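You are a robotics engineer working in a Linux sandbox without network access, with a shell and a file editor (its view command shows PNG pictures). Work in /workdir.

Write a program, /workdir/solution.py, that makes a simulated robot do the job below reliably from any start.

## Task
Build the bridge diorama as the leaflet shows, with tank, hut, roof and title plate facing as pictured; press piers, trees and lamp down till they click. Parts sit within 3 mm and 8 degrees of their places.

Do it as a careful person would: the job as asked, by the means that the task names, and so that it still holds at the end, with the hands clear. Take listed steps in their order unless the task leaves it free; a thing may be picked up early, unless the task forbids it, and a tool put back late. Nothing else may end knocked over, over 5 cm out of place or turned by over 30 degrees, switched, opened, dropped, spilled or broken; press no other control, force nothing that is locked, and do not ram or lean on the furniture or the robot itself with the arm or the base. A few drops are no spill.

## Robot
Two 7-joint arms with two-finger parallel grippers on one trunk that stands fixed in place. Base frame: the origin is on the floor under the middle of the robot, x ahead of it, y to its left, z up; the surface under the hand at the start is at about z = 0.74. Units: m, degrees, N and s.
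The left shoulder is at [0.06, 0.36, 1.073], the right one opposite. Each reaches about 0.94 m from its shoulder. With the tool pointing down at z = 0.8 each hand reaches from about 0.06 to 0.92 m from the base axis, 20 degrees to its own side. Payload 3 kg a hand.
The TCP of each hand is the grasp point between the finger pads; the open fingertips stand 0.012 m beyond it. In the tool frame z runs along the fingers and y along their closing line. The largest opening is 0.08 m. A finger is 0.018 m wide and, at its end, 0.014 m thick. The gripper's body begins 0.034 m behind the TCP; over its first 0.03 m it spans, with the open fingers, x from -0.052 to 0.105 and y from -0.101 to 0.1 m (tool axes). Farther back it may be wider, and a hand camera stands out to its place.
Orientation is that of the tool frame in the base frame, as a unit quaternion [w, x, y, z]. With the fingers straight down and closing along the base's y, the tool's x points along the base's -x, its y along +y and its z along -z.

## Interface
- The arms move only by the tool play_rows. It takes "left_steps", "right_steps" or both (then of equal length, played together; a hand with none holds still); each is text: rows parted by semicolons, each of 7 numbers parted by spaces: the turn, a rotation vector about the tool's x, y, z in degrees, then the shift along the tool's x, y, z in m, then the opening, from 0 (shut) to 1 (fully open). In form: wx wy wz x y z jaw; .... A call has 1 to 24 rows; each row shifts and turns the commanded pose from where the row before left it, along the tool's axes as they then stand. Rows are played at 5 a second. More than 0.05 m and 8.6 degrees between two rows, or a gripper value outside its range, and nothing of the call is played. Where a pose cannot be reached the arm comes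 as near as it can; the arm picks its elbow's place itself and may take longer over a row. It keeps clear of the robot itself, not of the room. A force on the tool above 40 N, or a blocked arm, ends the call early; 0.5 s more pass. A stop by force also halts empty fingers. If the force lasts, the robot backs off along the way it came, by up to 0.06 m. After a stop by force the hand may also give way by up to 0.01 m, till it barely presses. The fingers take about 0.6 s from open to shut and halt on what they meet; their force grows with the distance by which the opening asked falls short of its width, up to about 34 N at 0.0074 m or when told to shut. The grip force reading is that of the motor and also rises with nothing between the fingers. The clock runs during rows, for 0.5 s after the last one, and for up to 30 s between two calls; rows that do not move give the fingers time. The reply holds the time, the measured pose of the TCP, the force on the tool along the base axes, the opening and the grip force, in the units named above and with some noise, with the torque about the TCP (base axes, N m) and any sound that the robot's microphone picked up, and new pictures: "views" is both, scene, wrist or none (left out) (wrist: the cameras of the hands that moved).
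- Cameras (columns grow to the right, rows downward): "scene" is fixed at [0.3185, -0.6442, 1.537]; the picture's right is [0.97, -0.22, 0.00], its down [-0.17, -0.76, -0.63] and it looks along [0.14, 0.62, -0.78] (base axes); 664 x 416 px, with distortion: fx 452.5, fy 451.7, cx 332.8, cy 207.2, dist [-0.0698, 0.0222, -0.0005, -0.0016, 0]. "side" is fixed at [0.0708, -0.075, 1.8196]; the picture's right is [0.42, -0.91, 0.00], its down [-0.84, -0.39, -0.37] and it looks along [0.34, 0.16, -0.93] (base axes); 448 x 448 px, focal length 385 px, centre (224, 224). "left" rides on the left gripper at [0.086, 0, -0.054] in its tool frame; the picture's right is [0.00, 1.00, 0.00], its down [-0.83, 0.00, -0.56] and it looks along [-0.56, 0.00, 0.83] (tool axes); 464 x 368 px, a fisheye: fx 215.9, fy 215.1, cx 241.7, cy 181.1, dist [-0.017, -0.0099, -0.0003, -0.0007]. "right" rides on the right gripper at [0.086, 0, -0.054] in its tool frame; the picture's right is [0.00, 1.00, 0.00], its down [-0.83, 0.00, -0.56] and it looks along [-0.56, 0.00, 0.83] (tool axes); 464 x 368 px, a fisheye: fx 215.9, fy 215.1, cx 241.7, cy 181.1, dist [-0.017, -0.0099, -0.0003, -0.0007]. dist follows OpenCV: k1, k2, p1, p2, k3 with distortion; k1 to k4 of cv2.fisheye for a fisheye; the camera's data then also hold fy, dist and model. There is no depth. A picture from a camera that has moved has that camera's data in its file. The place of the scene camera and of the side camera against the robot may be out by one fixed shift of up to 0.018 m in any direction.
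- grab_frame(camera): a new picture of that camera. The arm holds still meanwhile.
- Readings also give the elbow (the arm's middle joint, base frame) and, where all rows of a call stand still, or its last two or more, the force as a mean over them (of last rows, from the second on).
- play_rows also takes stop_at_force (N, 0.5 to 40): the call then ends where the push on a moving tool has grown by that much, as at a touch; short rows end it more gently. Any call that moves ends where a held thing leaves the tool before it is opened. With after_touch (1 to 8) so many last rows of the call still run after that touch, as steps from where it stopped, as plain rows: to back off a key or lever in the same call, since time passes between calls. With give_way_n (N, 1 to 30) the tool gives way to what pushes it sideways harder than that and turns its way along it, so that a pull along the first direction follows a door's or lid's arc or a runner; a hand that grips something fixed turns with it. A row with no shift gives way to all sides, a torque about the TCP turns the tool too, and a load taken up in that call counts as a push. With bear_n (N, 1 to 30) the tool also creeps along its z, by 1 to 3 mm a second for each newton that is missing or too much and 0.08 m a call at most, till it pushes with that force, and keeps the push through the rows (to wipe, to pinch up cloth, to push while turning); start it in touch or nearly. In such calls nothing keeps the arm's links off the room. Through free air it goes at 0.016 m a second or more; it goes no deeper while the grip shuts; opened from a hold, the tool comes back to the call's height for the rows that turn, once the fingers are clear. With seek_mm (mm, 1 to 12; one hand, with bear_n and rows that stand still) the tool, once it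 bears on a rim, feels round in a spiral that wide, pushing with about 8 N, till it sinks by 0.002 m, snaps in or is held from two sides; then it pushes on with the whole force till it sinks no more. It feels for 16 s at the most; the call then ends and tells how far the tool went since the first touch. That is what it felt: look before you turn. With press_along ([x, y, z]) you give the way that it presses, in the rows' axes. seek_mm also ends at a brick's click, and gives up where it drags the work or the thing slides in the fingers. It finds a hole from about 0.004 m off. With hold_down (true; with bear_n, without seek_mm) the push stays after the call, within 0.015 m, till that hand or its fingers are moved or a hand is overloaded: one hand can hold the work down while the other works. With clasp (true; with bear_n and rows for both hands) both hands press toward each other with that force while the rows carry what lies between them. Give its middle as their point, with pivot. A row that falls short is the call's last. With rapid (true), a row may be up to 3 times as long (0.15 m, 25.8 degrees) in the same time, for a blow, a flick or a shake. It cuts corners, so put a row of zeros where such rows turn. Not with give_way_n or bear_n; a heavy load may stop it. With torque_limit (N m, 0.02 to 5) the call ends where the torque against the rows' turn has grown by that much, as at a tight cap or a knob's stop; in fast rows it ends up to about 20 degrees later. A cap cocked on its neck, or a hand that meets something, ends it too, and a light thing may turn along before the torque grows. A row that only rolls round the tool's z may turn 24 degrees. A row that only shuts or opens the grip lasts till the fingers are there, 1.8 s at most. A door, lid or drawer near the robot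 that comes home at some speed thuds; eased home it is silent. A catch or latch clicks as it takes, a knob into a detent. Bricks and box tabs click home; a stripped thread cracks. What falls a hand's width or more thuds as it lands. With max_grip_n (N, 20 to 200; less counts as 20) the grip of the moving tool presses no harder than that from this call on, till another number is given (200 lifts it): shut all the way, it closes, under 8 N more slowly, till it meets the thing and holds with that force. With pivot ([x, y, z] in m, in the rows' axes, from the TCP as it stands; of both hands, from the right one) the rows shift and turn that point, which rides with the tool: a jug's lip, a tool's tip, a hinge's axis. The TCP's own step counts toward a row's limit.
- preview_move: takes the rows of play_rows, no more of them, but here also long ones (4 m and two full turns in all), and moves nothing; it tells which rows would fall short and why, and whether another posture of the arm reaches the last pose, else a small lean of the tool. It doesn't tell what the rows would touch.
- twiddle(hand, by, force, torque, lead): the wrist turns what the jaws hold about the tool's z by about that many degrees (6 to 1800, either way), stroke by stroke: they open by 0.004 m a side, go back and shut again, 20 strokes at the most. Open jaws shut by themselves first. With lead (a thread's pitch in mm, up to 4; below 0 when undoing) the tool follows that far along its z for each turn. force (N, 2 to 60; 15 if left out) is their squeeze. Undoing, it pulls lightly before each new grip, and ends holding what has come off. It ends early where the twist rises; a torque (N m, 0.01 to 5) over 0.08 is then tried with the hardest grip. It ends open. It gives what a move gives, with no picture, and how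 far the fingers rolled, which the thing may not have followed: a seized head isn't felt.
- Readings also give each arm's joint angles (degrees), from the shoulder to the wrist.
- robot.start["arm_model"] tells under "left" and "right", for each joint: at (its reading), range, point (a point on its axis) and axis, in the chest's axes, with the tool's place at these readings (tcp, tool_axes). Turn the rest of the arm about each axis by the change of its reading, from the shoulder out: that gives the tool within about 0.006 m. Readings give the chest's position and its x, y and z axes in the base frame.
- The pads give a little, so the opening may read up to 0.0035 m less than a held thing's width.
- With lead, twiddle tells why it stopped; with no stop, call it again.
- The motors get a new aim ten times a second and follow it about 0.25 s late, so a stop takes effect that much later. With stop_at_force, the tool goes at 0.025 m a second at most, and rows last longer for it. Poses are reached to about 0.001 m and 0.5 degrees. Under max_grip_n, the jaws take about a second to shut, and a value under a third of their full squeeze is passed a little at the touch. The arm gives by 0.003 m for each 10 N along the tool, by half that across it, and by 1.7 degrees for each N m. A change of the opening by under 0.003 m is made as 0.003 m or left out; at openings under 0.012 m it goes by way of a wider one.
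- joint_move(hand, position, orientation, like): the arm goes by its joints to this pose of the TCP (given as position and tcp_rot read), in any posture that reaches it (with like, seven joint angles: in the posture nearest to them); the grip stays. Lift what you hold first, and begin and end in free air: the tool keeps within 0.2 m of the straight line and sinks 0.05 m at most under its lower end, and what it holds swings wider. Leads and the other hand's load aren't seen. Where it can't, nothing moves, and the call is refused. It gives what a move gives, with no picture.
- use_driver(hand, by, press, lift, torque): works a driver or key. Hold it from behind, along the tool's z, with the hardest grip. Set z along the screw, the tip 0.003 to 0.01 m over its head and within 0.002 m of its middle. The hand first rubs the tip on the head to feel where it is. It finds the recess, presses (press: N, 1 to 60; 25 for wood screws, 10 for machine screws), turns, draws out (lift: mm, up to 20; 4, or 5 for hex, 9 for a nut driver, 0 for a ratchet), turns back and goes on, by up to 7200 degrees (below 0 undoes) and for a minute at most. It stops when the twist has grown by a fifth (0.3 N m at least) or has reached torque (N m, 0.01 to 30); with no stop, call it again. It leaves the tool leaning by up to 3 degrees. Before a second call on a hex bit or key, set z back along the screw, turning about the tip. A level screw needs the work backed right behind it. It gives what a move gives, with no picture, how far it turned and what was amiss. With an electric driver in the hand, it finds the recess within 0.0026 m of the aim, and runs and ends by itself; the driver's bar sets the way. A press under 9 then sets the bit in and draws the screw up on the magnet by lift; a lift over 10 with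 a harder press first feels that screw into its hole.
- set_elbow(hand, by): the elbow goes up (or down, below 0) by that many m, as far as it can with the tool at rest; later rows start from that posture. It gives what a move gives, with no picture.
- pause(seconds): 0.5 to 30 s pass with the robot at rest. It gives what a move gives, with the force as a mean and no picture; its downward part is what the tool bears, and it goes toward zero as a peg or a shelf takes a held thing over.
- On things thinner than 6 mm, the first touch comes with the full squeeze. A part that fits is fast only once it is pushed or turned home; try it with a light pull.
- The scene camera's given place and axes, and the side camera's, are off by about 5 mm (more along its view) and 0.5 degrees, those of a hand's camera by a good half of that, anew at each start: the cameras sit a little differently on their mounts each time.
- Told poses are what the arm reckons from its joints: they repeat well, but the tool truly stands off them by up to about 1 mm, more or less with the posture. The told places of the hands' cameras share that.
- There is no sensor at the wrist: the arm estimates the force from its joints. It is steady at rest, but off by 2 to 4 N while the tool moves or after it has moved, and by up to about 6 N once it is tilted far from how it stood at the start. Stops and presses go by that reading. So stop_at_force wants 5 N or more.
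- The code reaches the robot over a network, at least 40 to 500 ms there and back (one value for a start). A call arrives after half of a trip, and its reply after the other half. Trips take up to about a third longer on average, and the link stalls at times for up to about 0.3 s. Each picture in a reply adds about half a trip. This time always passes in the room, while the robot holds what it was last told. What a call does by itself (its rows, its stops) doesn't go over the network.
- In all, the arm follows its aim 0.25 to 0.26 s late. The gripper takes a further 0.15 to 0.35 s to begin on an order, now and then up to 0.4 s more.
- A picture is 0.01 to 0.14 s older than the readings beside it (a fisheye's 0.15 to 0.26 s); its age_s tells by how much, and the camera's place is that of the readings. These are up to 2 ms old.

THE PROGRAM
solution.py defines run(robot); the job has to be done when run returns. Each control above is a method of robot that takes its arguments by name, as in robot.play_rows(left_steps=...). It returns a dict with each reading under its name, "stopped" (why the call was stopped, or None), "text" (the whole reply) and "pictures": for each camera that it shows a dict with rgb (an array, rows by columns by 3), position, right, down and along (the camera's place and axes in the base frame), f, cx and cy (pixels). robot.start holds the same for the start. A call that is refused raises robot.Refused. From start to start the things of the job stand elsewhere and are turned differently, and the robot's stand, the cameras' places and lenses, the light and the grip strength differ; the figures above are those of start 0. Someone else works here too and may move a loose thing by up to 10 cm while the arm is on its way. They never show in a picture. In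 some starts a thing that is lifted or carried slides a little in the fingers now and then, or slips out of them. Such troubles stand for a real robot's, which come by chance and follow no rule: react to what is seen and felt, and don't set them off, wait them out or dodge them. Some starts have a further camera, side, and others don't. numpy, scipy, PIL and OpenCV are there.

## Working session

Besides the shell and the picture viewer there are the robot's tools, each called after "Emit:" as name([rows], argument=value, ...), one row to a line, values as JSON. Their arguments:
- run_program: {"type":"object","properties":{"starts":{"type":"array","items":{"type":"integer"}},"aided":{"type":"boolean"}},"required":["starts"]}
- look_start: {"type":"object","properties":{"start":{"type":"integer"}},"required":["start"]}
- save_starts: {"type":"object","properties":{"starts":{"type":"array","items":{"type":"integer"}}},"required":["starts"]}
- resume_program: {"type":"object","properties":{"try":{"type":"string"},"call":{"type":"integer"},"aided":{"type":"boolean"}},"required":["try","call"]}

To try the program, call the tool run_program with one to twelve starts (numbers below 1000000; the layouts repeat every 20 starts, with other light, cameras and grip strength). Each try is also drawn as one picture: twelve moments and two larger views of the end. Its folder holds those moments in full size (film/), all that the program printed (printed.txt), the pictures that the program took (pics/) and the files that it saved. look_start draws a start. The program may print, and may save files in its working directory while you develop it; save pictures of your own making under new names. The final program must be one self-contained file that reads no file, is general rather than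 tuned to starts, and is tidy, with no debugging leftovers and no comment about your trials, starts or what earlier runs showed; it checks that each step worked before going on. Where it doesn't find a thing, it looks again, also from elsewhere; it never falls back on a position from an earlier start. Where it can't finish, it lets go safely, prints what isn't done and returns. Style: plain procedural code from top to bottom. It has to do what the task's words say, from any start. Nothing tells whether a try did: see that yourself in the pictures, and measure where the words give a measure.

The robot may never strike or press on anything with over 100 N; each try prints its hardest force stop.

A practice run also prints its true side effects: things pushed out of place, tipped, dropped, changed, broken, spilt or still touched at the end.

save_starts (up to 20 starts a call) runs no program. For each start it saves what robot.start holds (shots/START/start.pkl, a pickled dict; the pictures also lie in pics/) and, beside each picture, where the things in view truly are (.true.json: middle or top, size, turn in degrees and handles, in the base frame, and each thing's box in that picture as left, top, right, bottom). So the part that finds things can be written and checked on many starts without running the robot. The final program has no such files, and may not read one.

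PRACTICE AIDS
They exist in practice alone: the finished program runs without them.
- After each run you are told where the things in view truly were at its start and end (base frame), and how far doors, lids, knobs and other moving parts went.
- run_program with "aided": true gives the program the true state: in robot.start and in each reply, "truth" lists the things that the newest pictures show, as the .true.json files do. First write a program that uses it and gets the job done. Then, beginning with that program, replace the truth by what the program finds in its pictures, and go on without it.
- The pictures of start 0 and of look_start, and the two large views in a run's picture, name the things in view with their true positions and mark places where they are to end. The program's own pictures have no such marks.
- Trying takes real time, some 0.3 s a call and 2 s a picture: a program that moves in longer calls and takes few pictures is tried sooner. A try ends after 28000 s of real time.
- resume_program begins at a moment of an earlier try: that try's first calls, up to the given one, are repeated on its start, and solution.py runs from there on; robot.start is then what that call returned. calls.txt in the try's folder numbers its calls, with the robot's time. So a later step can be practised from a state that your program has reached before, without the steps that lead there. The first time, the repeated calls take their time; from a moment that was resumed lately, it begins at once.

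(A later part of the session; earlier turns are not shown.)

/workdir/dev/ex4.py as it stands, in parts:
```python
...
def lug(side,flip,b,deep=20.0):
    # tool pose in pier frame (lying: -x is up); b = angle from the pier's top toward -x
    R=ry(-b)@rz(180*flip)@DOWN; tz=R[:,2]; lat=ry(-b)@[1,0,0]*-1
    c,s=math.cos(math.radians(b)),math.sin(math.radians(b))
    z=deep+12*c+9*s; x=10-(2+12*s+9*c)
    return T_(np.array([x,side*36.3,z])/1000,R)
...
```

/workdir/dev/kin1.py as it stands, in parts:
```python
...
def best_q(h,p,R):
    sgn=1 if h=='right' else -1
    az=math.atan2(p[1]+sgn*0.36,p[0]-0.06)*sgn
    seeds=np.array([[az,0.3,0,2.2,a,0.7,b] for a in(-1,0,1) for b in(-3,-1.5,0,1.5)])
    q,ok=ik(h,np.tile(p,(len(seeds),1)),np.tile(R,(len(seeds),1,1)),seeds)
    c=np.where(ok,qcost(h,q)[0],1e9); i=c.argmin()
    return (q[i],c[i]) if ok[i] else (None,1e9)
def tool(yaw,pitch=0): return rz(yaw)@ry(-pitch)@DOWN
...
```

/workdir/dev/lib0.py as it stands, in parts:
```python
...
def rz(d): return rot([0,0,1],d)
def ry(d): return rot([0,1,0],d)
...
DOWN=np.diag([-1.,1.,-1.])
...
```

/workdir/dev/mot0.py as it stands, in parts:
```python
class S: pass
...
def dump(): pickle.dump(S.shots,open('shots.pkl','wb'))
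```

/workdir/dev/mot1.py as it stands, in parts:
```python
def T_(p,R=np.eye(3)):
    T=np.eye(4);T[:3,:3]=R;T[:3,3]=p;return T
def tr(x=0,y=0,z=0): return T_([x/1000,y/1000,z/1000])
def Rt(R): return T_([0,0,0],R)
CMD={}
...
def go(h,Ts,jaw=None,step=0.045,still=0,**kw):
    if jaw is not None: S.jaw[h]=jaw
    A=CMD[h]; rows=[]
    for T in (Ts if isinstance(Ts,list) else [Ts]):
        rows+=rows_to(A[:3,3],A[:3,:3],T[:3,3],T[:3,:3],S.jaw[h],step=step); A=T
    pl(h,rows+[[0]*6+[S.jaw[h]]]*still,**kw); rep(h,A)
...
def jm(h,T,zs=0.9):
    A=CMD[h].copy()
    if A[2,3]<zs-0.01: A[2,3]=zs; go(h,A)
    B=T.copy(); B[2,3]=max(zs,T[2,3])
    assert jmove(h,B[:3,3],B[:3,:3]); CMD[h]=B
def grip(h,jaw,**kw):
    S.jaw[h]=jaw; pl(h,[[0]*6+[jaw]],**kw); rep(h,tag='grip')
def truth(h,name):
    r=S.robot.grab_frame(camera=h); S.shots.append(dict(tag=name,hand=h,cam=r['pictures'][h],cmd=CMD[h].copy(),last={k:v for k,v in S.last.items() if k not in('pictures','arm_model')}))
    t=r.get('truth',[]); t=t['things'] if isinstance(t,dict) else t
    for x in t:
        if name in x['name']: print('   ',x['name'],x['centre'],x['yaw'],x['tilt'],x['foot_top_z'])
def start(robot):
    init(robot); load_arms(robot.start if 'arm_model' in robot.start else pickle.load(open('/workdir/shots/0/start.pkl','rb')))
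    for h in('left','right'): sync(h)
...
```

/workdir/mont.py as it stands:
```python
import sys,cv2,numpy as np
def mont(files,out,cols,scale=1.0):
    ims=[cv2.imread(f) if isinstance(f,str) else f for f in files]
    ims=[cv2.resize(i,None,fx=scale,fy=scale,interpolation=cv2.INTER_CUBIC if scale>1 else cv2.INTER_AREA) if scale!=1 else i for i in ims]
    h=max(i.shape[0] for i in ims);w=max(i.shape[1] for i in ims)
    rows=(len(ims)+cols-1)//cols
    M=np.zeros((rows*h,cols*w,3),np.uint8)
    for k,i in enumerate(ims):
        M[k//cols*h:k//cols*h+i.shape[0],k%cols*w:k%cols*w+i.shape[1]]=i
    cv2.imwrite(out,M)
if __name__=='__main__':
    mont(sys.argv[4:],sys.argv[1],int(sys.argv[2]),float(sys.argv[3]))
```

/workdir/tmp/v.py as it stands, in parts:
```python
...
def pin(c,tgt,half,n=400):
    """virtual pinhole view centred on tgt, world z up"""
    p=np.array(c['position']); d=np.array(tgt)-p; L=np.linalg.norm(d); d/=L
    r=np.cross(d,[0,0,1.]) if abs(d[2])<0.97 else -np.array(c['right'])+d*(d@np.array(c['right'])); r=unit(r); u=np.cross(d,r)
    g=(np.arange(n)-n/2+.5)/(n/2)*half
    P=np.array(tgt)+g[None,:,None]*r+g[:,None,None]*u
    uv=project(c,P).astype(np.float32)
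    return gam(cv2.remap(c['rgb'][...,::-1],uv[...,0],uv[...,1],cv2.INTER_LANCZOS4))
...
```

Emit:
run_program(starts=[0], aided=true)

```text
start 0: the program ran to its end; ended at 22 s after 17 calls; force stops 0; side effects: none; picture: runs/008_start0/film.png
truly, at the start (base frame, m): diorama base middle [0.466, 0.149, 0.765], turned -93.0 degrees; bridge truss middle [0.638, 0.405, 0.757], turned -76.0 degrees; bridge truss middle [0.524, 0.446, 0.757], turned -92.0 degrees; bridge deck middle [0.441, 0.447, 0.745], turned -94.0 degrees; guard hut middle [0.282, 0.052, 0.757], turned -152.0 degrees; hut roof middle [0.645, -0.266, 0.751], turned -112.0 degrees; title plate middle [0.355, -0.346, 0.749], turned -151.0 degrees; forest green model middle [0.354, -0.264, 0.757], turned 169.0 degrees; bridge pier middle [0.346, 0.399, 0.75], turned -168.0 degrees; model tree middle [0.596, -0.17, 0.753], turned 140.0 degrees; bridge pier middle [0.31, 0.524, 0.75], turned 150.0 degrees; model tree middle [0.406, -0.165, 0.753], turned -90.0 degrees; model street lamp middle [0.342, -0.098, 0.748], turned 74.0 degrees; diorama leaflet middle [0.762, 0.089, 0.873], turned -90.0 degrees; blue retail carton middle [0.856, -0.253, 0.815], turned -92.0 degrees; yellow flock jar middle [0.836, 0.47, 0.776], turned -74.0 degrees
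truly, at the end (base frame, m): diorama base middle [0.466, 0.149, 0.765], turned -93.0 degrees; bridge truss middle [0.638, 0.405, 0.757], turned -76.0 degrees; bridge truss middle [0.524, 0.446, 0.757], turned -92.0 degrees; bridge deck middle [0.441, 0.447, 0.745], turned -94.0 degrees; guard hut middle [0.282, 0.052, 0.757], turned -152.0 degrees; hut roof middle [0.645, -0.266, 0.751], turned -112.0 degrees; title plate middle [0.355, -0.346, 0.749], turned -151.0 degrees; forest green model middle [0.354, -0.264, 0.757], turned 169.0 degrees; bridge pier middle [0.45, 0.6, 0.753], turned 0.0 degrees; model tree middle [0.596, -0.17, 0.753], turned 140.0 degrees; bridge pier middle [0.31, 0.524, 0.75], turned 150.0 degrees; model tree middle [0.406, -0.165, 0.753], turned -90.0 degrees; model street lamp middle [0.342, -0.098, 0.748], turned 74.0 degrees; green flock jar middle [0.836, 0.62, 0.776], turned -102.0 degrees; blue retail carton middle [0.856, -0.253, 0.815], turned -92.0 degrees; yellow flock jar middle [0.836, 0.47, 0.776], turned -74.0 degrees
[[-0.846 -0.215 -0.488  0.358]
 [-0.186  0.977 -0.107  0.439]
 [ 0.5    0.    -0.866  0.757]
 [ 0.     0.     0.     1.   ]] 0.02574386676897933
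[[ 0.846  0.215 -0.488  0.358]
 [ 0.186 -0.977 -0.107  0.439]
 [-0.5    0.    -0.866  0.757]
 [ 0.     0.     0.     1.   ]] 0.025740609755985196
jm left [0.403 0.44  0.847] c 0.0 dq 184 dt 5.1 err [-0.3 -0.3 -0.4] [ 0.1 -0.2  0.1] [ -10    9   -3  144    0   57 -181] [-0.3  0.2  0.4 -0.1 -0.1  0.2  0.1] None
 t 6.6 [373.  441.  792.2] err [-0.1  0.6  0.3] [-0.1  0.   0.2] F [0.0, -1.7, -0.3] gap 0.0297 0.2 None {}
 t 7.6 [362.4 439.9 757.2] err [-0.7 -0.5  0.3] [-0.1  0.   0.2] F [0.6, -1.8, -0.3] gap 0.0297 0.1 None {}
    bridge pier [0.346, 0.399, 0.75] -168.0 90 [0.74, 0.76]
    bridge pier [0.31, 0.524, 0.75] 150.0 90 [0.74, 0.76]
 t 8.6 [358.8 439.3 757.4] err [ 0.6 -0.1  0.5] [-0.1  0.1  0.2] F [1.5, -0.5, -0.1] gap 0.0297 0.0 None {}
    bridge pier [0.346, 0.399, 0.75] -168.0 90 [0.74, 0.76]
    bridge pier [0.31, 0.524, 0.75] 150.0 90 [0.74, 0.76]
grip t 9.8 [358.8 439.3 757.4] err [ 0.6 -0.1  0.5] [-0.1  0.   0.2] F [1.4, -0.5, -0.3] gap 0.0147 34.1 None {}
    bridge pier [0.346, 0.399, 0.75] -170.0 90 [0.74, 0.76]
    bridge pier [0.31, 0.524, 0.75] 150.0 90 [0.74, 0.76]
 t 11.1 [399.1 439.5 847.9] err [0.9 0.1 1. ] [-0.1  0.1  0.2] F [-0.3, -1.2, -0.9] gap 0.0147 33.8 None {}
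    bridge pier [0.386, 0.399, 0.841] -137.0 90 [0.831, 0.851]
    bridge pier [0.31, 0.524, 0.75] 150.0 90 [0.74, 0.76]
[[-1.   -0.    0.    0.45]
 [ 0.   -1.    0.    0.6 ]
 [ 0.    0.    1.    0.74]
 [ 0.    0.    0.    1.  ]]
jm left [0.457 0.564 0.874] c 0.1 dq 166 dt 5.8 err [ 0.1  0.2 -0.2] [-0.  -0.3  0.3] [-14  35  -6 104 -14  99 -15] [ 0.4 -0.  -0.5  0.1  0.1 -0.2 -0.5] None
 t 18.2 [456.5 563.9 779.5] err [-0.4  0.2 -0.3] [-0.1 -0.3  0.4] F [0.1, -2.8, -1.8] gap 0.0147 33.7 None {}
    bridge pier [0.449, 0.6, 0.758] 0.0 0 [0.745, 0.772]
    bridge pier [0.31, 0.524, 0.75] 150.0 90 [0.74, 0.76]
 t 19.3 [456.9 563.9 774.2] err [ 0.   0.2 -0.1] [-0.2 -0.2  0. ] F [-0.1, -3.1, 2.3] gap 0.0147 34.1 None {}
grip t 20.4 [456.8 563.9 774.2] err [-0.1  0.2 -0.1] [-0.2 -0.2  0. ] F [0.0, -3.0, 0.0] gap 0.0297 0.0 None {}
 t 21.4 [456.6 564.  833.8] err [-0.3  0.3  0. ] [-0.2 -0.2  0.1] F [0.9, -3.4, -2.5] gap 0.0297 0.0 None {}
    bridge pier [0.45, 0.6, 0.753] 0.0 0 [0.74, 0.766]
    bridge pier [0.31, 0.524, 0.75] 150.0 90 [0.74, 0.76]
```

```bash
cd /workdir && export OMP_NUM_THREADS=1 OPENBLAS_NUM_THREADS=1
cat > dev/ex5.py <<'E'
BASE=T_([.466,.1492,.74],rz(-92.7))
def cost(h,Ts): return sum(best_q(h,T[:3,3],T[:3,:3])[1] for T in Ts)
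def extra(): print('   >>',[l for l in S.last['text'].split('\n') if not l.startswith(('left_','right_','chest','time','left joints','right joints'))],[k for k in S.last if not k.startswith(('left','right','chest'))])
def run(robot):
    start(robot); h='left'
    U=T_([.45,.60,.74]); G=tr(0,0,21)@Rt(tool(90))
    jm(h,tr(0,0,80)@U@G,0.82); go(h,U@G,jaw=0.5,still=1); grip(h,0)
    W=min([BASE@tr(40,0,13)@Rt(rz(a)) for a in(0,180)],key=lambda W:cost(h,[W@G]))
    jm(h,tr(0,0,80)@W@G,0.87); go(h,tr(0,0,9)@W@G,still=1); truth(h,'pier')
    for z in(5,3,2,1,0,-1,-2,-3,-4,-5,-6):
        go(h,tr(0,0,z)@W@G,step=0.002,still=2); print(z); extra()
        if abs(S.last[h+'_contact_force'][2])>28 or S.last['stopped']: break
    truth(h,'pier'); grip(h,0.5); go(h,tr(0,0,100)@W@G); truth(h,'pier'); jm(h,T_([.45,.5,1.0],tool(0)))
    h='right'
    for name,P,zg,peg,gap in(('tree',T_([.4061,-.1653,.753],rz(89.4)@ry(90))@tr(0,0,-39.5),47,(-108,-56),50),('lamp',T_([.342,-.098,.748],rz(154.4)@ry(93))@tr(0,0,-33.5),35,(102,-46),35)):
        # lying: -x is up; camera side toward the foot
        for b in (50,):
            G=tr(-4 if name=='tree' else -9,0,zg+(4 if name=='tree' else 8))@Rt(ry(-b)@DOWN); print(np.round(P@G,3),cost(h,[P@G]))
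        jm(h,tr(0,0,100)@P@G,0.85); go(h,tr(0,0,40)@P@G,jaw=gap/80); go(h,P@G,still=1); truth(h,name); grip(h,0); truth(h,name)
        go(h,tr(0,0,100)@P@G); truth(h,name)
        Ws=[BASE@tr(*peg,41)@Rt(rz(a)) for a in ((20,45,70) if name=='tree' else (90,110,130,150,180))]; print([round(cost(h,[W@G]),1) for W in Ws])
        W=min(Ws,key=lambda W:cost(h,[W@G]))
        jm(h,tr(0,0,80)@W@G,0.92); go(h,tr(0,0,14)@W@G,still=1); truth(h,name)
        for z in(9,7,5,3,2,1,0,-1,-2,-3,-4,-5,-6):
            go(h,tr(0,0,z)@W@G,step=0.002,still=2); print(z); extra()
            if abs(S.last[h+'_contact_force'][2])>25 or S.last['stopped']: break
        truth(h,name); grip(h,gap/80); go(h,CMD[h]@tr(0,0,-50)); truth(h,name)
    dump()
E
cat dev/lib0.py dev/mot0.py dev/kin1.py dev/mot1.py dev/ex5.py > solution.py
```

```text
(no output)
```

Emit:
resume_program(try="008_start0", call=17, aided=true)

```text
start 0: the program crashed; ended at 63 s after 33 calls; force stops 0; side effects: dio tree1 is still touched; picture: runs/009_start0/film.png
truly, at the start (base frame, m): diorama base middle [0.466, 0.149, 0.765], turned -93.0 degrees; bridge truss middle [0.638, 0.405, 0.757], turned -76.0 degrees; bridge truss middle [0.524, 0.446, 0.757], turned -92.0 degrees; bridge deck middle [0.441, 0.447, 0.745], turned -94.0 degrees; guard hut middle [0.282, 0.052, 0.757], turned -152.0 degrees; hut roof middle [0.645, -0.266, 0.751], turned -112.0 degrees; title plate middle [0.355, -0.346, 0.749], turned -151.0 degrees; forest green model middle [0.354, -0.264, 0.757], turned 169.0 degrees; bridge pier middle [0.346, 0.399, 0.75], turned -168.0 degrees; model tree middle [0.596, -0.17, 0.753], turned 140.0 degrees; bridge pier middle [0.31, 0.524, 0.75], turned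 150.0 degrees; model tree middle [0.406, -0.165, 0.753], turned -90.0 degrees; model street lamp middle [0.342, -0.098, 0.748], turned 74.0 degrees; diorama leaflet middle [0.762, 0.089, 0.873], turned -90.0 degrees; blue retail carton middle [0.856, -0.253, 0.815], turned -92.0 degrees; yellow flock jar middle [0.836, 0.47, 0.776], turned -74.0 degrees
truly, at the end (base frame, m): diorama base middle [0.466, 0.149, 0.765], turned -93.0 degrees; bridge truss middle [0.638, 0.405, 0.757], turned -76.0 degrees; bridge truss middle [0.524, 0.446, 0.757], turned -92.0 degrees; bridge deck middle [0.441, 0.447, 0.745], turned -94.0 degrees; guard hut middle [0.282, 0.052, 0.757], turned -152.0 degrees; hut roof middle [0.645, -0.266, 0.751], turned -112.0 degrees; title plate middle [0.355, -0.346, 0.749], turned -151.0 degrees; forest green model middle [0.354, -0.264, 0.757], turned 169.0 degrees; bridge pier middle [0.464, 0.109, 0.767], turned 87.0 degrees; model tree middle [0.596, -0.17, 0.753], turned 140.0 degrees; bridge pier middle [0.31, 0.524, 0.75], turned 150.0 degrees; model tree middle [0.406, -0.165, 0.916], turned 10.0 degrees; model street lamp middle [0.342, -0.098, 0.748], turned 74.0 degrees; diorama leaflet middle [0.762, 0.089, 0.873], turned -90.0 degrees; yellow flock jar middle [0.836, 0.47, 0.776], turned -74.0 degrees
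truly, parts that move: green gift box lid flap turns from 90 (shut) to 0 (open) degrees: 0 at the start, 0 to 0 on the way, 0 at the end
r [-0.2  0.4 -0.3] [-0.2  0.2  0. ] F [0.5, 1.1, -1.4] gap 0.0403 0.0 None {}
    bridge pier [0.464, 0.109, 0.767] 87.0 0 [0.754, 0.781]
    bridge pier [0.31, 0.524, 0.75] 150.0 90 [0.74, 0.76]
 t 51.8 [463.6 109.9 900.2] err [-0.5  0.7  0.2] [-0.2  0.1  0. ] F [-0.1, -0.1, 0.0] gap 0.0403 0.0 None {}
jm left [0.45 0.5  1.  ] c 0.0 dq 131 dt 3.9 err [-0.3  0.2  0.3] [ 0.1 -0.2 -0.3] [-16 -18  -4 149  -2  49 -18] [ 2.  -0.2 -2.2  0.1 -0.7 -0.1  0.7] None
[[-0.008 -1.    -0.007  0.406]
 [-0.766  0.01  -0.643 -0.154]
 [ 0.643  0.    -0.766  0.757]
 [ 0.     0.     0.     1.   ]] 0.384154794503589
jm right [ 0.406 -0.154  0.857] c 0.3 dq 38 dt 1.7 err [-0.3  0.1 -0.1] [-0.   0.1 -0. ] [ 35  14   7 136 -34  64 -23] [-0.8  0.2  0.8 -0.1 -0.2  0.2  0.2] None
 t 58.4 [ 405.8 -153.9  796.7] err [-0.4 -0.1 -0.3] [-0.1  0.2  0. ] F [0.6, 1.5, 1.4] gap 0.0499 0.1 None {}
 t 59.3 [ 406.  -154.3  757.3] err [-0.2 -0.5  0.3] [-0.2  0.1  0.1] F [1.0, 2.6, 1.7] gap 0.0499 0.1 None {}
    model tree [0.596, -0.17, 0.753] 140.0 90 [0.74, 0.767]
    model tree [0.406, -0.165, 0.753] -90.0 90 [0.74, 0.767]
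    model street lamp [0.342, -0.098, 0.748] 74.0 93 [0.735, 0.762]
grip t 60.8 [ 406.1 -154.4  757.3] err [-0.1 -0.6  0.3] [-0.2  0.1  0.1] F [1.0, 2.6, 1.6] gap 0.026 33.7 None {}
    model tree [0.596, -0.17, 0.753] 140.0 90 [0.74, 0.767]
    model tree [0.406, -0.165, 0.754] 2.0 90 [0.74, 0.767]
    model street lamp [0.342, -0.098, 0.748] 74.0 93 [0.735, 0.762]
 t 62.0 [ 406.2 -154.3  857. ] err [-0.  -0.5  0. ] [-0.2  0.1  0.1] F [-0.5, 2.0, 0.9] gap 0.026 34.3 None {}
    model tree [0.596, -0.17, 0.753] 140.0 90 [0.74, 0.767]
    model tree [0.406, -0.165, 0.854] 0.0 90 [0.84, 0.867]
    model street lamp [0.342, -0.098, 0.748] 74.0 93 [0.735, 0.762]
[1000000000.0, 1000000000.0, 1000000000.0]
 t 63.2 [ 406.3 -154.   919.6] err [ 0.1 -0.2 -0.4] [-0.2  0.1  0. ] F [0.6, 1.7, -0.1] gap 0.026 33.7 None {}
no ik [0.41396016 0.26353711 0.92      ]
Traceback (most recent call last):
  File "solution.py", line 207, in run
    jm(h,tr(0,0,80)@W@G,0.92); go(h,tr(0,0,14)@W@G,still=1); truth(h,name)
    ~~^^^^^^^^^^^^^^^^^^^^^^^
  File "solution.py", line 173, in jm
    assert jmove(h,B[:3,3],B[:3,:3]); CMD[h]=B
           ~~~~~^^^^^^^^^^^^^^^^^^^^
AssertionError
```

```bash
cd /workdir && head -42 runs/009_start0/printed.txt | cut -c1-210; tail -5 runs/009_start0/calls.txt | cut -c1-200; wc -l runs/009_start0/calls.txt
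```

```text
jm left [0.45  0.6   0.841] c 0.1 dq 71 dt 2.5 err [ 0.3 -0.2  0.2] [-0.1 -0.1 -0.1] [-24  11  -7 146   3  24  56] [ 0.9  0.  -0.8 -0.   0.1  0.1  0.1] None
 t 25.1 [450.3 599.9 760.9] err [ 0.3 -0.1 -0.1] [-0.1 -0.1 -0. ] F [-0.4, 2.6, 2.3] gap 0.0398 0.0 None {}
grip t 26.3 [450.2 599.8 761. ] err [ 0.2 -0.2  0. ] [-0.1 -0.1 -0. ] F [-0.1, 2.8, 1.7] gap 0.0193 33.6 None {}
 t 27.5 [450.  600.  869.5] err [ 0.   0.  -0.5] [-0.2  0.  -0. ] F [-1.2, -0.6, 1.1] gap 0.0193 33.5 None {}
jm left [0.464 0.109 0.87 ] c 0.1 dq 206 dt 5.6 err [ 0.4 -0.2 -0.7] [-0.2  0.   0. ] [  24    9    7  142   -2   29 -149] [-1.3  0.2  1.3 -0.  -0.1 -0.2 -0.1] None
 t 34.2 [463.9 109.2 782.9] err [-0.2 -0.  -0.1] [-0.2  0.   0. ] F [-2.0, 0.8, 1.2] gap 0.0193 34.3 None {}
    bridge pier [0.463, 0.109, 0.775] 87.0 0 [0.762, 0.789]
    bridge pier [0.31, 0.524, 0.75] 150.0 90 [0.74, 0.76]
 t 35.9 [463.6 109.4 779. ] err [-0.5  0.2  0. ] [-0.2  0.   0. ] F [0.2, -1.2, -0.1] gap 0.0193 34.2 None {}
5
   >> [] ['stopped', 'text', 'time', 'truth', 'pictures']
 t 37.3 [464.8 109.4 777.7] err [0.7 0.2 0.7] [-0.2  0.   0. ] F [-0.2, 0.2, 1.2] gap 0.0193 34.0 None {}
3
   >> [] ['stopped', 'text', 'time', 'truth', 'pictures']
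 t 38.5 [464.8 109.5 777.7] err [0.7 0.3 1.7] [-0.3  0.   0. ] F [1.0, 0.0, 3.4] gap 0.0193 34.0 None {}
2
   >> [] ['stopped', 'text', 'time', 'truth', 'pictures']
 t 39.6 [464.6 109.3 776.4] err [0.5 0.1 1.4] [-0.2  0.1  0. ] F [-1.4, 1.5, 4.9] gap 0.0193 34.0 None {}
1
   >> [] ['stopped', 'text', 'time', 'truth', 'pictures']
 t 40.8 [464.7 109.2 776.4] err [ 0.6 -0.   2.4] [-0.2  0.1  0. ] F [-1.8, 2.0, 7.4] gap 0.0193 34.5 None {}
0
   >> [] ['stopped', 'text', 'time', 'truth', 'pictures']
 t 42.0 [464.6 109.2 776.3] err [ 0.5 -0.   3.3] [-0.2  0.2  0. ] F [-0.8, 1.9, 9.3] gap 0.0193 34.4 None {}
-1
   >> [] ['stopped', 'text', 'time', 'truth', 'pictures']
 t 43.1 [464.9 109.1 776.3] err [ 0.8 -0.1  4.3] [-0.2  0.2 -0.1] F [-0.8, 2.3, 11.9] gap 0.0193 33.9 None {}
-2
   >> [] ['stopped', 'text', 'time', 'truth', 'pictures']
 t 44.3 [464.8 109.1 776.2] err [ 0.7 -0.1  5.2] [-0.2  0.2 -0.1] F [-1.5, 2.8, 14.4] gap 0.0193 33.3 None {}
-3
   >> [] ['stopped', 'text', 'time', 'truth', 'pictures']
 t 45.5 [464.6 109.7 775.2] err [0.5 0.5 5.2] [-0.1  0.1  0. ] F [-0.4, 3.8, 14.7] gap 0.0193 33.9 None {'heard': 'snap'}
-4
   >> ['heard: snap'] ['stopped', 'text', 'time', 'heard', 'truth', 'pictures']
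 t 46.6 [464.6 109.7 775.2] err [0.5 0.5 6.2] [-0.1  0.1  0. ] F [-3.0, 4.1, 18.4] gap 0.0193 33.1 None {}
-5
   >> [] ['stopped', 'text', 'time', 'truth', 'pictures']
 t 47.8 [464.6 109.7 775.2] err [0.5 0.5 7.2] [-0.1  0.1  0. ] F [-3.9, 4.6, 20.9] gap 0.0193 33.6 None {}
-6
   >> [] ['stopped', 'text', 'time', 'truth', 'pictures']
    bridge pier [0.464, 0.109, 0.767] 87.0 0 [0.754, 0.781]
46 60.8 s play_rows
47 60.8 s grab_frame
48 62.0 s play_rows
49 62.1 s grab_frame
50 63.2 s play_rows
50 runs/009_start0/calls.txt
```

```bash
cd /workdir && export OMP_NUM_THREADS=1 OPENBLAS_NUM_THREADS=1
cat > dev/ex5.py <<'E'
BASE=T_([.466,.1492,.74],rz(-92.7))
def cost(h,Ts): return sum(best_q(h,T[:3,3],T[:3,:3])[1] for T in Ts)
def run(robot):
    start(robot); S.jaw['right']=0; S.jaw['left']=.5
    for name,P,zg,peg,gap,h2,zt in(('tree',None,47,(-108,-56),50,'left',54),('lamp',T_([.342,-.098,.748],rz(154.4)@ry(93))@tr(0,0,-33.5),35,(102,-46),35,'right',44)):
        h='right'
        G=tr(-4 if name=='tree' else -9,0,zg+(4 if name=='tree' else 9))@Rt(ry(-50 if name=='tree' else -47)@DOWN)
        if P is not None:
            jm(h,tr(20,0,100)@P@G,0.85); go(h,tr(0,0,40)@P@G,jaw=gap/80); go(h,P@G,still=1); truth(h,name); grip(h,0); truth(h,name)
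            go(h,tr(20,0,100)@P@G); truth(h,name)
        U=min([T_([.47,-.10,.74],rz(a)) for a in(70,90,110)],key=lambda W:cost(h,[W@G])); print(cost(h,[U@G]))
        jm(h,tr(0,0,80)@U@G,0.87); go(h,tr(0,0,6)@U@G,still=1); truth(h,name); go(h,U@G,step=0.002,still=1)
        grip(h,gap/80); go(h,CMD[h]@tr(0,0,-60)); truth(h,name)
        if h2!=h: jm(h,T_([.45,-.35,1.0],tool(0)))
        h=h2; U=T_([.47,-.10,.74]); G=tr(0,0,zt)@Rt(tool(0))
        jm(h,tr(0,0,80)@U@G,0.87); go(h,tr(0,0,50)@U@G,jaw=gap/80); go(h,U@G,still=1); truth(h,name); grip(h,0); truth(h,name)
        W=T_((BASE@tr(*peg,41))[:3,3])
        jm(h,tr(0,0,80)@W@G,0.92); go(h,tr(0,0,14)@W@G,still=1); truth(h,name)
        for z in(9,7,5,3,1,-1,-3,-5,-7,-9):
            print(z,end=' '); go(h,tr(0,0,z)@W@G,step=0.002,still=2)
            if abs(S.last[h+'_contact_force'][2])>28 or S.last['stopped'] or S.last.get('heard'): break
        truth(h,name); grip(h,gap/80); go(h,CMD[h]@tr(0,0,-70)); truth(h,name)
        if h=='left': jm(h,T_([.45,.5,1.0],tool(0)))
    dump()
E
sed -i "s/if name in x\['name'\]/if name==x['name'].split()[-1]/" dev/mot1.py
cat dev/lib0.py dev/mot0.py dev/kin1.py dev/mot1.py dev/ex5.py > solution.py
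```

```text
(no output)
```

Emit:
resume_program(try="009_start0", call=50, aided=true)

```text
start 0: the program ran to its end; ended at 152 s after 73 calls; force stops 0; side effects: none; picture: runs/010_start0/film.png
truly, at the start (base frame, m): diorama base middle [0.466, 0.149, 0.765], turned -93.0 degrees; bridge truss middle [0.638, 0.405, 0.757], turned -76.0 degrees; bridge truss middle [0.524, 0.446, 0.757], turned -92.0 degrees; bridge deck middle [0.441, 0.447, 0.745], turned -94.0 degrees; guard hut middle [0.282, 0.052, 0.757], turned -152.0 degrees; hut roof middle [0.645, -0.266, 0.751], turned -112.0 degrees; title plate middle [0.355, -0.346, 0.749], turned -151.0 degrees; forest green model middle [0.354, -0.264, 0.757], turned 169.0 degrees; bridge pier middle [0.346, 0.399, 0.75], turned -168.0 degrees; model tree middle [0.596, -0.17, 0.753], turned 140.0 degrees; bridge pier middle [0.31, 0.524, 0.75], turned 150.0 degrees; model tree middle [0.406, -0.165, 0.753], turned -90.0 degrees; model street lamp middle [0.342, -0.098, 0.748], turned 74.0 degrees; diorama leaflet middle [0.762, 0.089, 0.873], turned -90.0 degrees; blue retail carton middle [0.856, -0.253, 0.815], turned -92.0 degrees; yellow flock jar middle [0.836, 0.47, 0.776], turned -74.0 degrees
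truly, at the end (base frame, m): diorama base middle [0.466, 0.149, 0.765], turned -93.0 degrees; bridge truss middle [0.638, 0.405, 0.757], turned -76.0 degrees; bridge truss middle [0.524, 0.446, 0.757], turned -92.0 degrees; bridge deck middle [0.441, 0.447, 0.745], turned -94.0 degrees; guard hut middle [0.282, 0.052, 0.757], turned -152.0 degrees; hut roof middle [0.645, -0.266, 0.751], turned -112.0 degrees; title plate middle [0.355, -0.346, 0.749], turned -151.0 degrees; forest green model middle [0.354, -0.264, 0.757], turned 169.0 degrees; bridge pier middle [0.464, 0.109, 0.767], turned 87.0 degrees; model tree middle [0.596, -0.17, 0.753], turned 140.0 degrees; bridge pier middle [0.31, 0.524, 0.75], turned 150.0 degrees; model tree middle [0.415, 0.26, 0.822], turned -72.0 degrees; model street lamp middle [0.415, 0.05, 0.816], turned -58.0 degrees; diorama leaflet middle [0.762, 0.089, 0.873], turned -90.0 degrees; yellow flock jar middle [0.836, 0.47, 0.776], turned -74.0 degrees
truly, parts that move: green gift box lid flap turns from 90 (shut) to 0 (open) degrees: 0 at the start, 0 to 0 on the way, 0 at the end
1 -0.1  0.1] [ 25  10   7 140  -3  30  34] [ 2.4 -0.  -2.2  0.1  0.8 -0.3 -0.4] None
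 t 129.1 [ 470.  -100.5  834.3] err [ 0.  -0.5  0.3] [-0.1  0.   0.1] F [0.6, 0.0, 0.3] gap 0.035 0.1 None {}
 t 130.2 [ 470.3 -100.3  784. ] err [ 0.3 -0.3  0. ] [-0.1  0.   0.1] F [-1.4, 0.6, -0.1] gap 0.035 0.1 None {}
    model street lamp [0.47, -0.1, 0.773] -57.0 0 [0.74, 0.807]
grip t 131.5 [ 470.3 -100.3  784.1] err [ 0.3 -0.3  0.1] [-0.1 -0.1  0.1] F [-1.4, 0.8, 0.0] gap 0.0037 34.1 None {}
    model street lamp [0.47, -0.1, 0.774] -58.0 0 [0.74, 0.807]
 t 132.9 [469.7 -99.9 920.3] err [-0.3  0.1  0.3] [-0.1  0.   0.1] F [-0.6, -0.2, 0.1] gap 0.0037 34.2 None {}
jm right [0.415 0.049 0.92 ] c 0.2 dq 18 dt 1.2 err [-0.4 -0.3  0.2] [-0.1 -0.1  0.1] [ 38  11  11 128  -3  40  51] [-0.3 -0.1  0.3  0.2 -0.1 -0.1  0.2] None
 t 135.3 [414.7  49.5 838.5] err [-0.5  0.  -0.5] [-0.1 -0.1  0.1] F [-0.6, 1.1, 1.5] gap 0.0037 33.4 None {}
    model street lamp [0.415, 0.049, 0.828] -58.0 0 [0.795, 0.862]
9  t 136.9 [414.9  49.3 833.7] err [-0.3 -0.2 -0.3] [-0.1 -0.1  0.1] F [-1.9, -0.2, 1.7] gap 0.0037 33.3 None {}
7  t 138.1 [414.9  49.5 831.7] err [-0.3  0.  -0.3] [-0.1 -0.1  0.1] F [-1.7, -0.6, 1.7] gap 0.0037 34.1 None {}
5  t 139.5 [415.1  49.4 830.4] err [-0.1 -0.1  0.4] [-0.1 -0.1  0.1] F [-1.5, -0.5, 1.5] gap 0.0037 33.4 None {}
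3  t 140.8 [414.8  49.2 827.7] err [-0.4 -0.3 -0.3] [-0.1 -0.1  0.1] F [-1.2, -0.4, 0.2] gap 0.0037 33.7 None {}
1  t 142.2 [415.   49.4 827.3] err [-0.2 -0.1  1.3] [-0.1 -0.1  0.1] F [-0.9, -0.6, 2.9] gap 0.0037 34.3 None {}
-1  t 143.5 [415.2  50.1 827.3] err [-0.   0.6  3.3] [-0.1 -0.1  0.1] F [-2.0, -1.7, 7.3] gap 0.0037 33.9 None {}
-3  t 144.9 [415.2  50.1 827.3] err [-0.   0.6  5.3] [-0.2 -0.1  0.1] F [-2.7, -1.5, 11.4] gap 0.0037 34.2 None {}
-5  t 146.3 [415.3  50.3 827.2] err [0.1 0.8 7.2] [-0.2 -0.1  0.1] F [-3.6, -3.0, 16.3] gap 0.0037 34.0 None {}
-7  t 147.6 [415.4  50.4 827.1] err [0.2 0.9 9.1] [-0.2 -0.1  0.1] F [-4.6, -4.1, 20.7] gap 0.0037 33.6 None {}
-9  t 149.0 [415.2  49.9 826.1] err [-0.   0.4 10.1] [-0.1 -0.1  0.1] F [-6.2, -6.1, 23.5] gap 0.0037 33.6 None {'heard': 'snap'}
    model street lamp [0.415, 0.05, 0.816] -58.0 0 [0.782, 0.849]
grip t 151.1 [415.1  49.5 826. ] err [-0.1  0.  10. ] [-0.1 -0.3  0.1] F [-0.1, -0.3, 0.0] gap 0.0347 0.1 None {}
 t 152.2 [414.8  49.6 886.2] err [-0.4  0.1  0.2] [0.1 0.  0.1] F [-0.9, -0.2, -0.3] gap 0.0347 0.0 None {}
    model street lamp [0.415, 0.05, 0.816] -58.0 0 [0.782, 0.849]
```

```bash
cd /workdir && grep -v "0.596, -0.17" $(ls -d runs/* | tail -1)/printed.txt | cut -c1-150
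```

```text
0.7780516439648933
jm right [ 0.471 -0.104  0.871] c 0.7 dq 116 dt 4.1 err [ 0.4  0.2 -0.2] [ 0.2 -0.   0.2] [   9   16    9  136   65   55 -144] [-0.4  0.1  0.3 -0.   0
 t 68.4 [ 470.9 -103.6  797. ] err [-0.5  0.2  0. ] [ 0.2 -0.   0.2] F [-1.6, -0.1, 0.2] gap 0.026 34.2 None {}
    model tree [0.47, -0.101, 0.786] -70.0 0 [0.747, 0.826]
 t 70.1 [ 471.4 -103.4  790.8] err [ 0.   0.4 -0.2] [ 0.2 -0.   0.2] F [-2.0, -0.1, 1.4] gap 0.026 33.2 None {}
grip t 71.2 [ 471.4 -103.4  790.8] err [ 0.   0.4 -0.2] [ 0.2 -0.   0.2] F [-2.1, -0.3, 1.4] gap 0.0499 0.0 None {}
 t 72.2 [ 486.5 -146.8  829.6] err [-0.6  0.1  0. ] [0.1 0.  0.3] F [-0.1, 0.1, -1.2] gap 0.0499 0.1 None {}
    model tree [0.47, -0.1, 0.779] -70.0 0 [0.74, 0.819]
 t 73.2 [ 487.  -146.9  900.3] err [-0.1  0.   0.3] [0.1 0.  0.3] F [-1.1, -0.6, -1.0] gap 0.0499 0.0 None {}
jm right [ 0.45 -0.35  1.  ] c 0.0 dq 143 dt 4.2 err [ 0.3  0.2 -0.4] [ 0.1 -0.1 -0.2] [  1 -22   0 153   0  49   1] [-0.9 -0.   1.   0.1  0.4 -0.3 -0
jm left [ 0.47  -0.1    0.874] c 0.2 dq 70 dt 2.6 err [ 0.  -0.7  0. ] [-0.1  0.  -0.2] [ 40  27   9 113  -6  41  52] [-0.3  0.2  0.4 -0.1 -0.4  0.1  
 t 81.2 [ 469.8 -100.1  844. ] err [-0.2 -0.1 -0. ] [-0.1  0.  -0.2] F [0.5, -1.2, 0.9] gap 0.0504 0.0 None {}
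 t 82.4 [470.2 -99.9 793.7] err [ 0.2  0.1 -0.3] [-0.1  0.  -0.2] F [-0.6, 0.3, 0.9] gap 0.0504 0.1 None {}
    model tree [0.47, -0.1, 0.779] -70.0 0 [0.74, 0.819]
grip t 84.1 [470.3 -99.9 793.8] err [ 0.3  0.1 -0.2] [-0.1  0.  -0.2] F [-0.4, 0.3, 1.0] gap 0.0255 33.4 None {}
    model tree [0.47, -0.1, 0.78] -70.0 0 [0.74, 0.819]
 t 85.4 [ 470.4 -100.1  920.2] err [ 0.4 -0.1  0.2] [-0.1  0.  -0.2] F [-0.1, -0.7, -0.1] gap 0.0255 33.9 None {}
jm left [0.415 0.26  0.92 ] c 0.6 dq 49 dt 2.3 err [ 0.4  0.2 -0.2] [-0.2  0.1  0.1] [ 13 -15   3 161   2  34  15] [ 1.1  0.2 -1.3 -0.1 -0.8  0.   0.4
 t 88.8 [415.  259.7 848.9] err [-0.1 -0.  -0.1] [-0.2  0.1  0.2] F [-2.2, 0.2, 0.5] gap 0.0255 33.6 None {}
    model tree [0.415, 0.259, 0.834] -71.0 0 [0.795, 0.874]
9  t 90.5 [415.1 259.6 843.9] err [-0.  -0.1 -0.1] [-0.2  0.1  0.2] F [-1.4, 0.0, 1.2] gap 0.0255 34.4 None {}
7  t 91.6 [415.3 259.6 841.8] err [ 0.2 -0.1 -0.2] [-0.2  0.1  0.2] F [-0.8, -1.1, 2.5] gap 0.0255 34.2 None {}
5  t 93.0 [415.  259.6 840.2] err [-0.1 -0.1  0.2] [-0.2  0.1  0.2] F [0.6, -1.1, 1.1] gap 0.0255 34.1 None {}
3  t 94.4 [415.3 259.8 838.1] err [0.2 0.1 0.1] [-0.2  0.1  0.2] F [-0.5, -1.4, 1.9] gap 0.0255 33.7 None {}
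1  t 95.7 [415.1 259.6 837. ] err [-0.  -0.1  1. ] [-0.2  0.1  0.2] F [-1.9, -0.2, 5.2] gap 0.0255 34.5 None {}
-1  t 97.1 [415.2 259.6 836.9] err [ 0.1 -0.1  2.9] [-0.2  0.1  0.2] F [-2.8, 0.5, 10.0] gap 0.0255 33.6 None {}
-3  t 98.4 [415.6 259.5 836.7] err [ 0.5 -0.2  4.7] [-0.2  0.1  0.1] F [-3.0, 0.2, 14.3] gap 0.0255 33.9 None {}
-5  t 99.8 [415.  259.9 835.8] err [-0.1  0.2  5.8] [-0.2 -0.1  0.1] F [-4.9, 1.6, 17.3] gap 0.0255 34.1 None {'heard': 'snap'}
    model tree [0.415, 0.26, 0.822] -72.0 1 [0.782, 0.861]
grip t 101.9 [414.7 260.  835.7] err [-0.4  0.3  5.7] [-0.2  0.   0.2] F [0.7, -0.2, 1.3] gap 0.0506 0.1 None {}
 t 102.8 [415.  260.2 899.7] err [-0.1  0.5 -0.3] [-0.2 -0.1  0.2] F [-1.0, -0.1, 1.1] gap 0.0506 0.0 None {}
    model tree [0.415, 0.26, 0.822] -72.0 0 [0.782, 0.861]
jm left [0.45 0.5  1.  ] c 0.0 dq 34 dt 1.7 err [0.4 0.9 0.5] [ 0.  -0.1  0.2] [-16 -18  -4 149  -2  49 -18] [ 0.5  0.1 -0.6 -0.1 -0.3 -0.  -0.2] None
jm right [ 0.352 -0.093  0.856] c 1.2 dq 79 dt 2.7 err [0.2 0.4 0.1] [-0.1  0.3 -0.1] [ 44   5  11 154 -79  47 -30] [-1.2  0.2  1.3 -0.2 -0.1  0.4 -0.
 t 108.6 [332.4 -93.3 796.1] err [ 0.3 -0.  -0.3] [ 0.   0.3 -0.1] F [-0.1, 2.3, -0.7] gap 0.035 0.1 None {}
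 t 109.6 [332.4 -93.5 756.8] err [ 0.3 -0.2  0.4] [-0.1  0.2 -0. ] F [0.4, 2.0, 0.3] gap 0.035 0.0 None {}
    model street lamp [0.342, -0.098, 0.748] 74.0 93 [0.735, 0.762]
grip t 111.0 [332.5 -93.6 756.8] err [ 0.4 -0.3  0.4] [ 0.   0.3 -0.1] F [0.3, 2.1, 0.2] gap 0.003 34.0 None {}
    model street lamp [0.341, -0.098, 0.748] 76.0 93 [0.735, 0.762]
 t 112.4 [352.1 -93.1 856.9] err [-0.   0.2  0.5] [-0.   0.1  0. ] F [0.6, 2.5, -1.5] gap 0.003 34.1 None {}
    model street lamp [0.361, -0.097, 0.849] 76.0 93 [0.835, 0.862]
0.7546291052377347
 t 113.3 [352.3 -93.6 869.6] err [ 0.2 -0.3 -0.4] [-0. -0. -0.] F [-0.1, 2.9, -2.2] gap 0.003 34.0 None {}
jm right [ 0.473 -0.108  0.87 ] c 0.6 dq 139 dt 4.1 err [-0.1 -0.   0.5] [-0.1  0.   0. ] [  10   15    9  136   63   52 -142] [-2.   0.   2.  -0.  -0
 t 118.6 [ 473.  -108.7  789.7] err [-0.1 -0.2 -0.3] [-0.   0.1 -0. ] F [-0.5, -0.5, 1.6] gap 0.003 33.8 None {}
    model street lamp [0.47, -0.1, 0.78] -57.0 0 [0.747, 0.814]
 t 120.0 [ 473.1 -108.1  783.3] err [ 0.   0.4 -0.7] [-0.2  0.1  0. ] F [-0.6, -1.3, 0.9] gap 0.003 34.0 None {}
grip t 121.2 [ 473.  -108.1  783.4] err [-0.1  0.4 -0.6] [-0.2  0.1  0. ] F [-0.6, -1.2, 1.0] gap 0.035 0.1 None {}
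 t 122.2 [ 488.2 -150.   824.3] err [ 0.1 -0.3 -0.6] [-0.1  0.2 -0. ] F [-1.5, 0.3, -1.0] gap 0.035 0.1 None {}
    model street lamp [0.47, -0.1, 0.773] -57.0 0 [0.74, 0.807]
 t 123.2 [ 487.7 -149.9  869.9] err [-0.4 -0.2 -0.1] [-0.1  0.2  0.1] F [-0.6, -1.2, -2.5] gap 0.035 0.1 None {}
jm right [ 0.47 -0.1   0.87] c 0.1 dq 177 dt 5.0 err [-0.7  0.  -0.4] [-0.1 -0.1  0.1] [ 25  10   7 140  -3  30  34] [ 2.4 -0.  -2.2  0.1  0.8 -0.3 -0
 t 129.1 [ 470.  -100.5  834.3] err [ 0.  -0.5  0.3] [-0.1  0.   0.1] F [0.6, 0.0, 0.3] gap 0.035 0.1 None {}
 t 130.2 [ 470.3 -100.3  784. ] err [ 0.3 -0.3  0. ] [-0.1  0.   0.1] F [-1.4, 0.6, -0.1] gap 0.035 0.1 None {}
    model street lamp [0.47, -0.1, 0.773] -57.0 0 [0.74, 0.807]
grip t 131.5 [ 470.3 -100.3  784.1] err [ 0.3 -0.3  0.1] [-0.1 -0.1  0.1] F [-1.4, 0.8, 0.0] gap 0.0037 34.1 None {}
    model street lamp [0.47, -0.1, 0.774] -58.0 0 [0.74, 0.807]
 t 132.9 [469.7 -99.9 920.3] err [-0.3  0.1  0.3] [-0.1  0.   0.1] F [-0.6, -0.2, 0.1] gap 0.0037 34.2 None {}
jm right [0.415 0.049 0.92 ] c 0.2 dq 18 dt 1.2 err [-0.4 -0.3  0.2] [-0.1 -0.1  0.1] [ 38  11  11 128  -3  40  51] [-0.3 -0.1  0.3  0.2 -0.1 -0.1  0.
 t 135.3 [414.7  49.5 838.5] err [-0.5  0.  -0.5] [-0.1 -0.1  0.1] F [-0.6, 1.1, 1.5] gap 0.0037 33.4 None {}
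    model street lamp [0.415, 0.049, 0.828] -58.0 0 [0.795, 0.862]
9  t 136.9 [414.9  49.3 833.7] err [-0.3 -0.2 -0.3] [-0.1 -0.1  0.1] F [-1.9, -0.2, 1.7] gap 0.0037 33.3 None {}
7  t 138.1 [414.9  49.5 831.7] err [-0.3  0.  -0.3] [-0.1 -0.1  0.1] F [-1.7, -0.6, 1.7] gap 0.0037 34.1 None {}
5  t 139.5 [415.1  49.4 830.4] err [-0.1 -0.1  0.4] [-0.1 -0.1  0.1] F [-1.5, -0.5, 1.5] gap 0.0037 33.4 None {}
3  t 140.8 [414.8  49.2 827.7] err [-0.4 -0.3 -0.3] [-0.1 -0.1  0.1] F [-1.2, -0.4, 0.2] gap 0.0037 33.7 None {}
1  t 142.2 [415.   49.4 827.3] err [-0.2 -0.1  1.3] [-0.1 -0.1  0.1] F [-0.9, -0.6, 2.9] gap 0.0037 34.3 None {}
-1  t 143.5 [415.2  50.1 827.3] err [-0.   0.6  3.3] [-0.1 -0.1  0.1] F [-2.0, -1.7, 7.3] gap 0.0037 33.9 None {}
-3  t 144.9 [415.2  50.1 827.3] err [-0.   0.6  5.3] [-0.2 -0.1  0.1] F [-2.7, -1.5, 11.4] gap 0.0037 34.2 None {}
-5  t 146.3 [415.3  50.3 827.2] err [0.1 0.8 7.2] [-0.2 -0.1  0.1] F [-3.6, -3.0, 16.3] gap 0.0037 34.0 None {}
-7  t 147.6 [415.4  50.4 827.1] err [0.2 0.9 9.1] [-0.2 -0.1  0.1] F [-4.6, -4.1, 20.7] gap 0.0037 33.6 None {}
-9  t 149.0 [415.2  49.9 826.1] err [-0.   0.4 10.1] [-0.1 -0.1  0.1] F [-6.2, -6.1, 23.5] gap 0.0037 33.6 None {'heard': 'snap'}
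    model street lamp [0.415, 0.05, 0.816] -58.0 0 [0.782, 0.849]
grip t 151.1 [415.1  49.5 826. ] err [-0.1  0.  10. ] [-0.1 -0.3  0.1] F [-0.1, -0.3, 0.0] gap 0.0347 0.1 None {}
 t 152.2 [414.8  49.6 886.2] err [-0.4  0.1  0.2] [0.1 0.  0.1] F [-0.9, -0.2, -0.3] gap 0.0347 0.0 None {}
    model street lamp [0.415, 0.05, 0.816] -58.0 0 [0.782, 0.849]
```

```bash
cd /workdir && export OMP_NUM_THREADS=1 OPENBLAS_NUM_THREADS=1
python3 - <<'E'
import sys; sys.path.insert(0,'dev'); sys.path.insert(0,'.'); sys.path.insert(0,'tmp')
from lib0 import *
from v import *
sh=pickle.load(open('runs/004_start0/shots.pkl','rb'))
print([(i,s['tag']) for i,s in enumerate(sh) if s['tag']=='tank'])
ims=[pin(sh[i]['cam'],[0.354,-0.264,0.757],.08,560) for i in (51,52,53)]
s5=pickle.load(open('runs/005_start0/shots.pkl','rb'))
ims+=[pin(s5[i]['cam'],[0.645,-0.266,0.751],.035,560) for i in (0,2,3)]
mont(ims,'tmp/a.png',3)
E
```

```text
[(51, 'tank'), (52, 'tank'), (53, 'tank'), (54, 'tank'), (55, 'tank'), (56, 'tank')]
```

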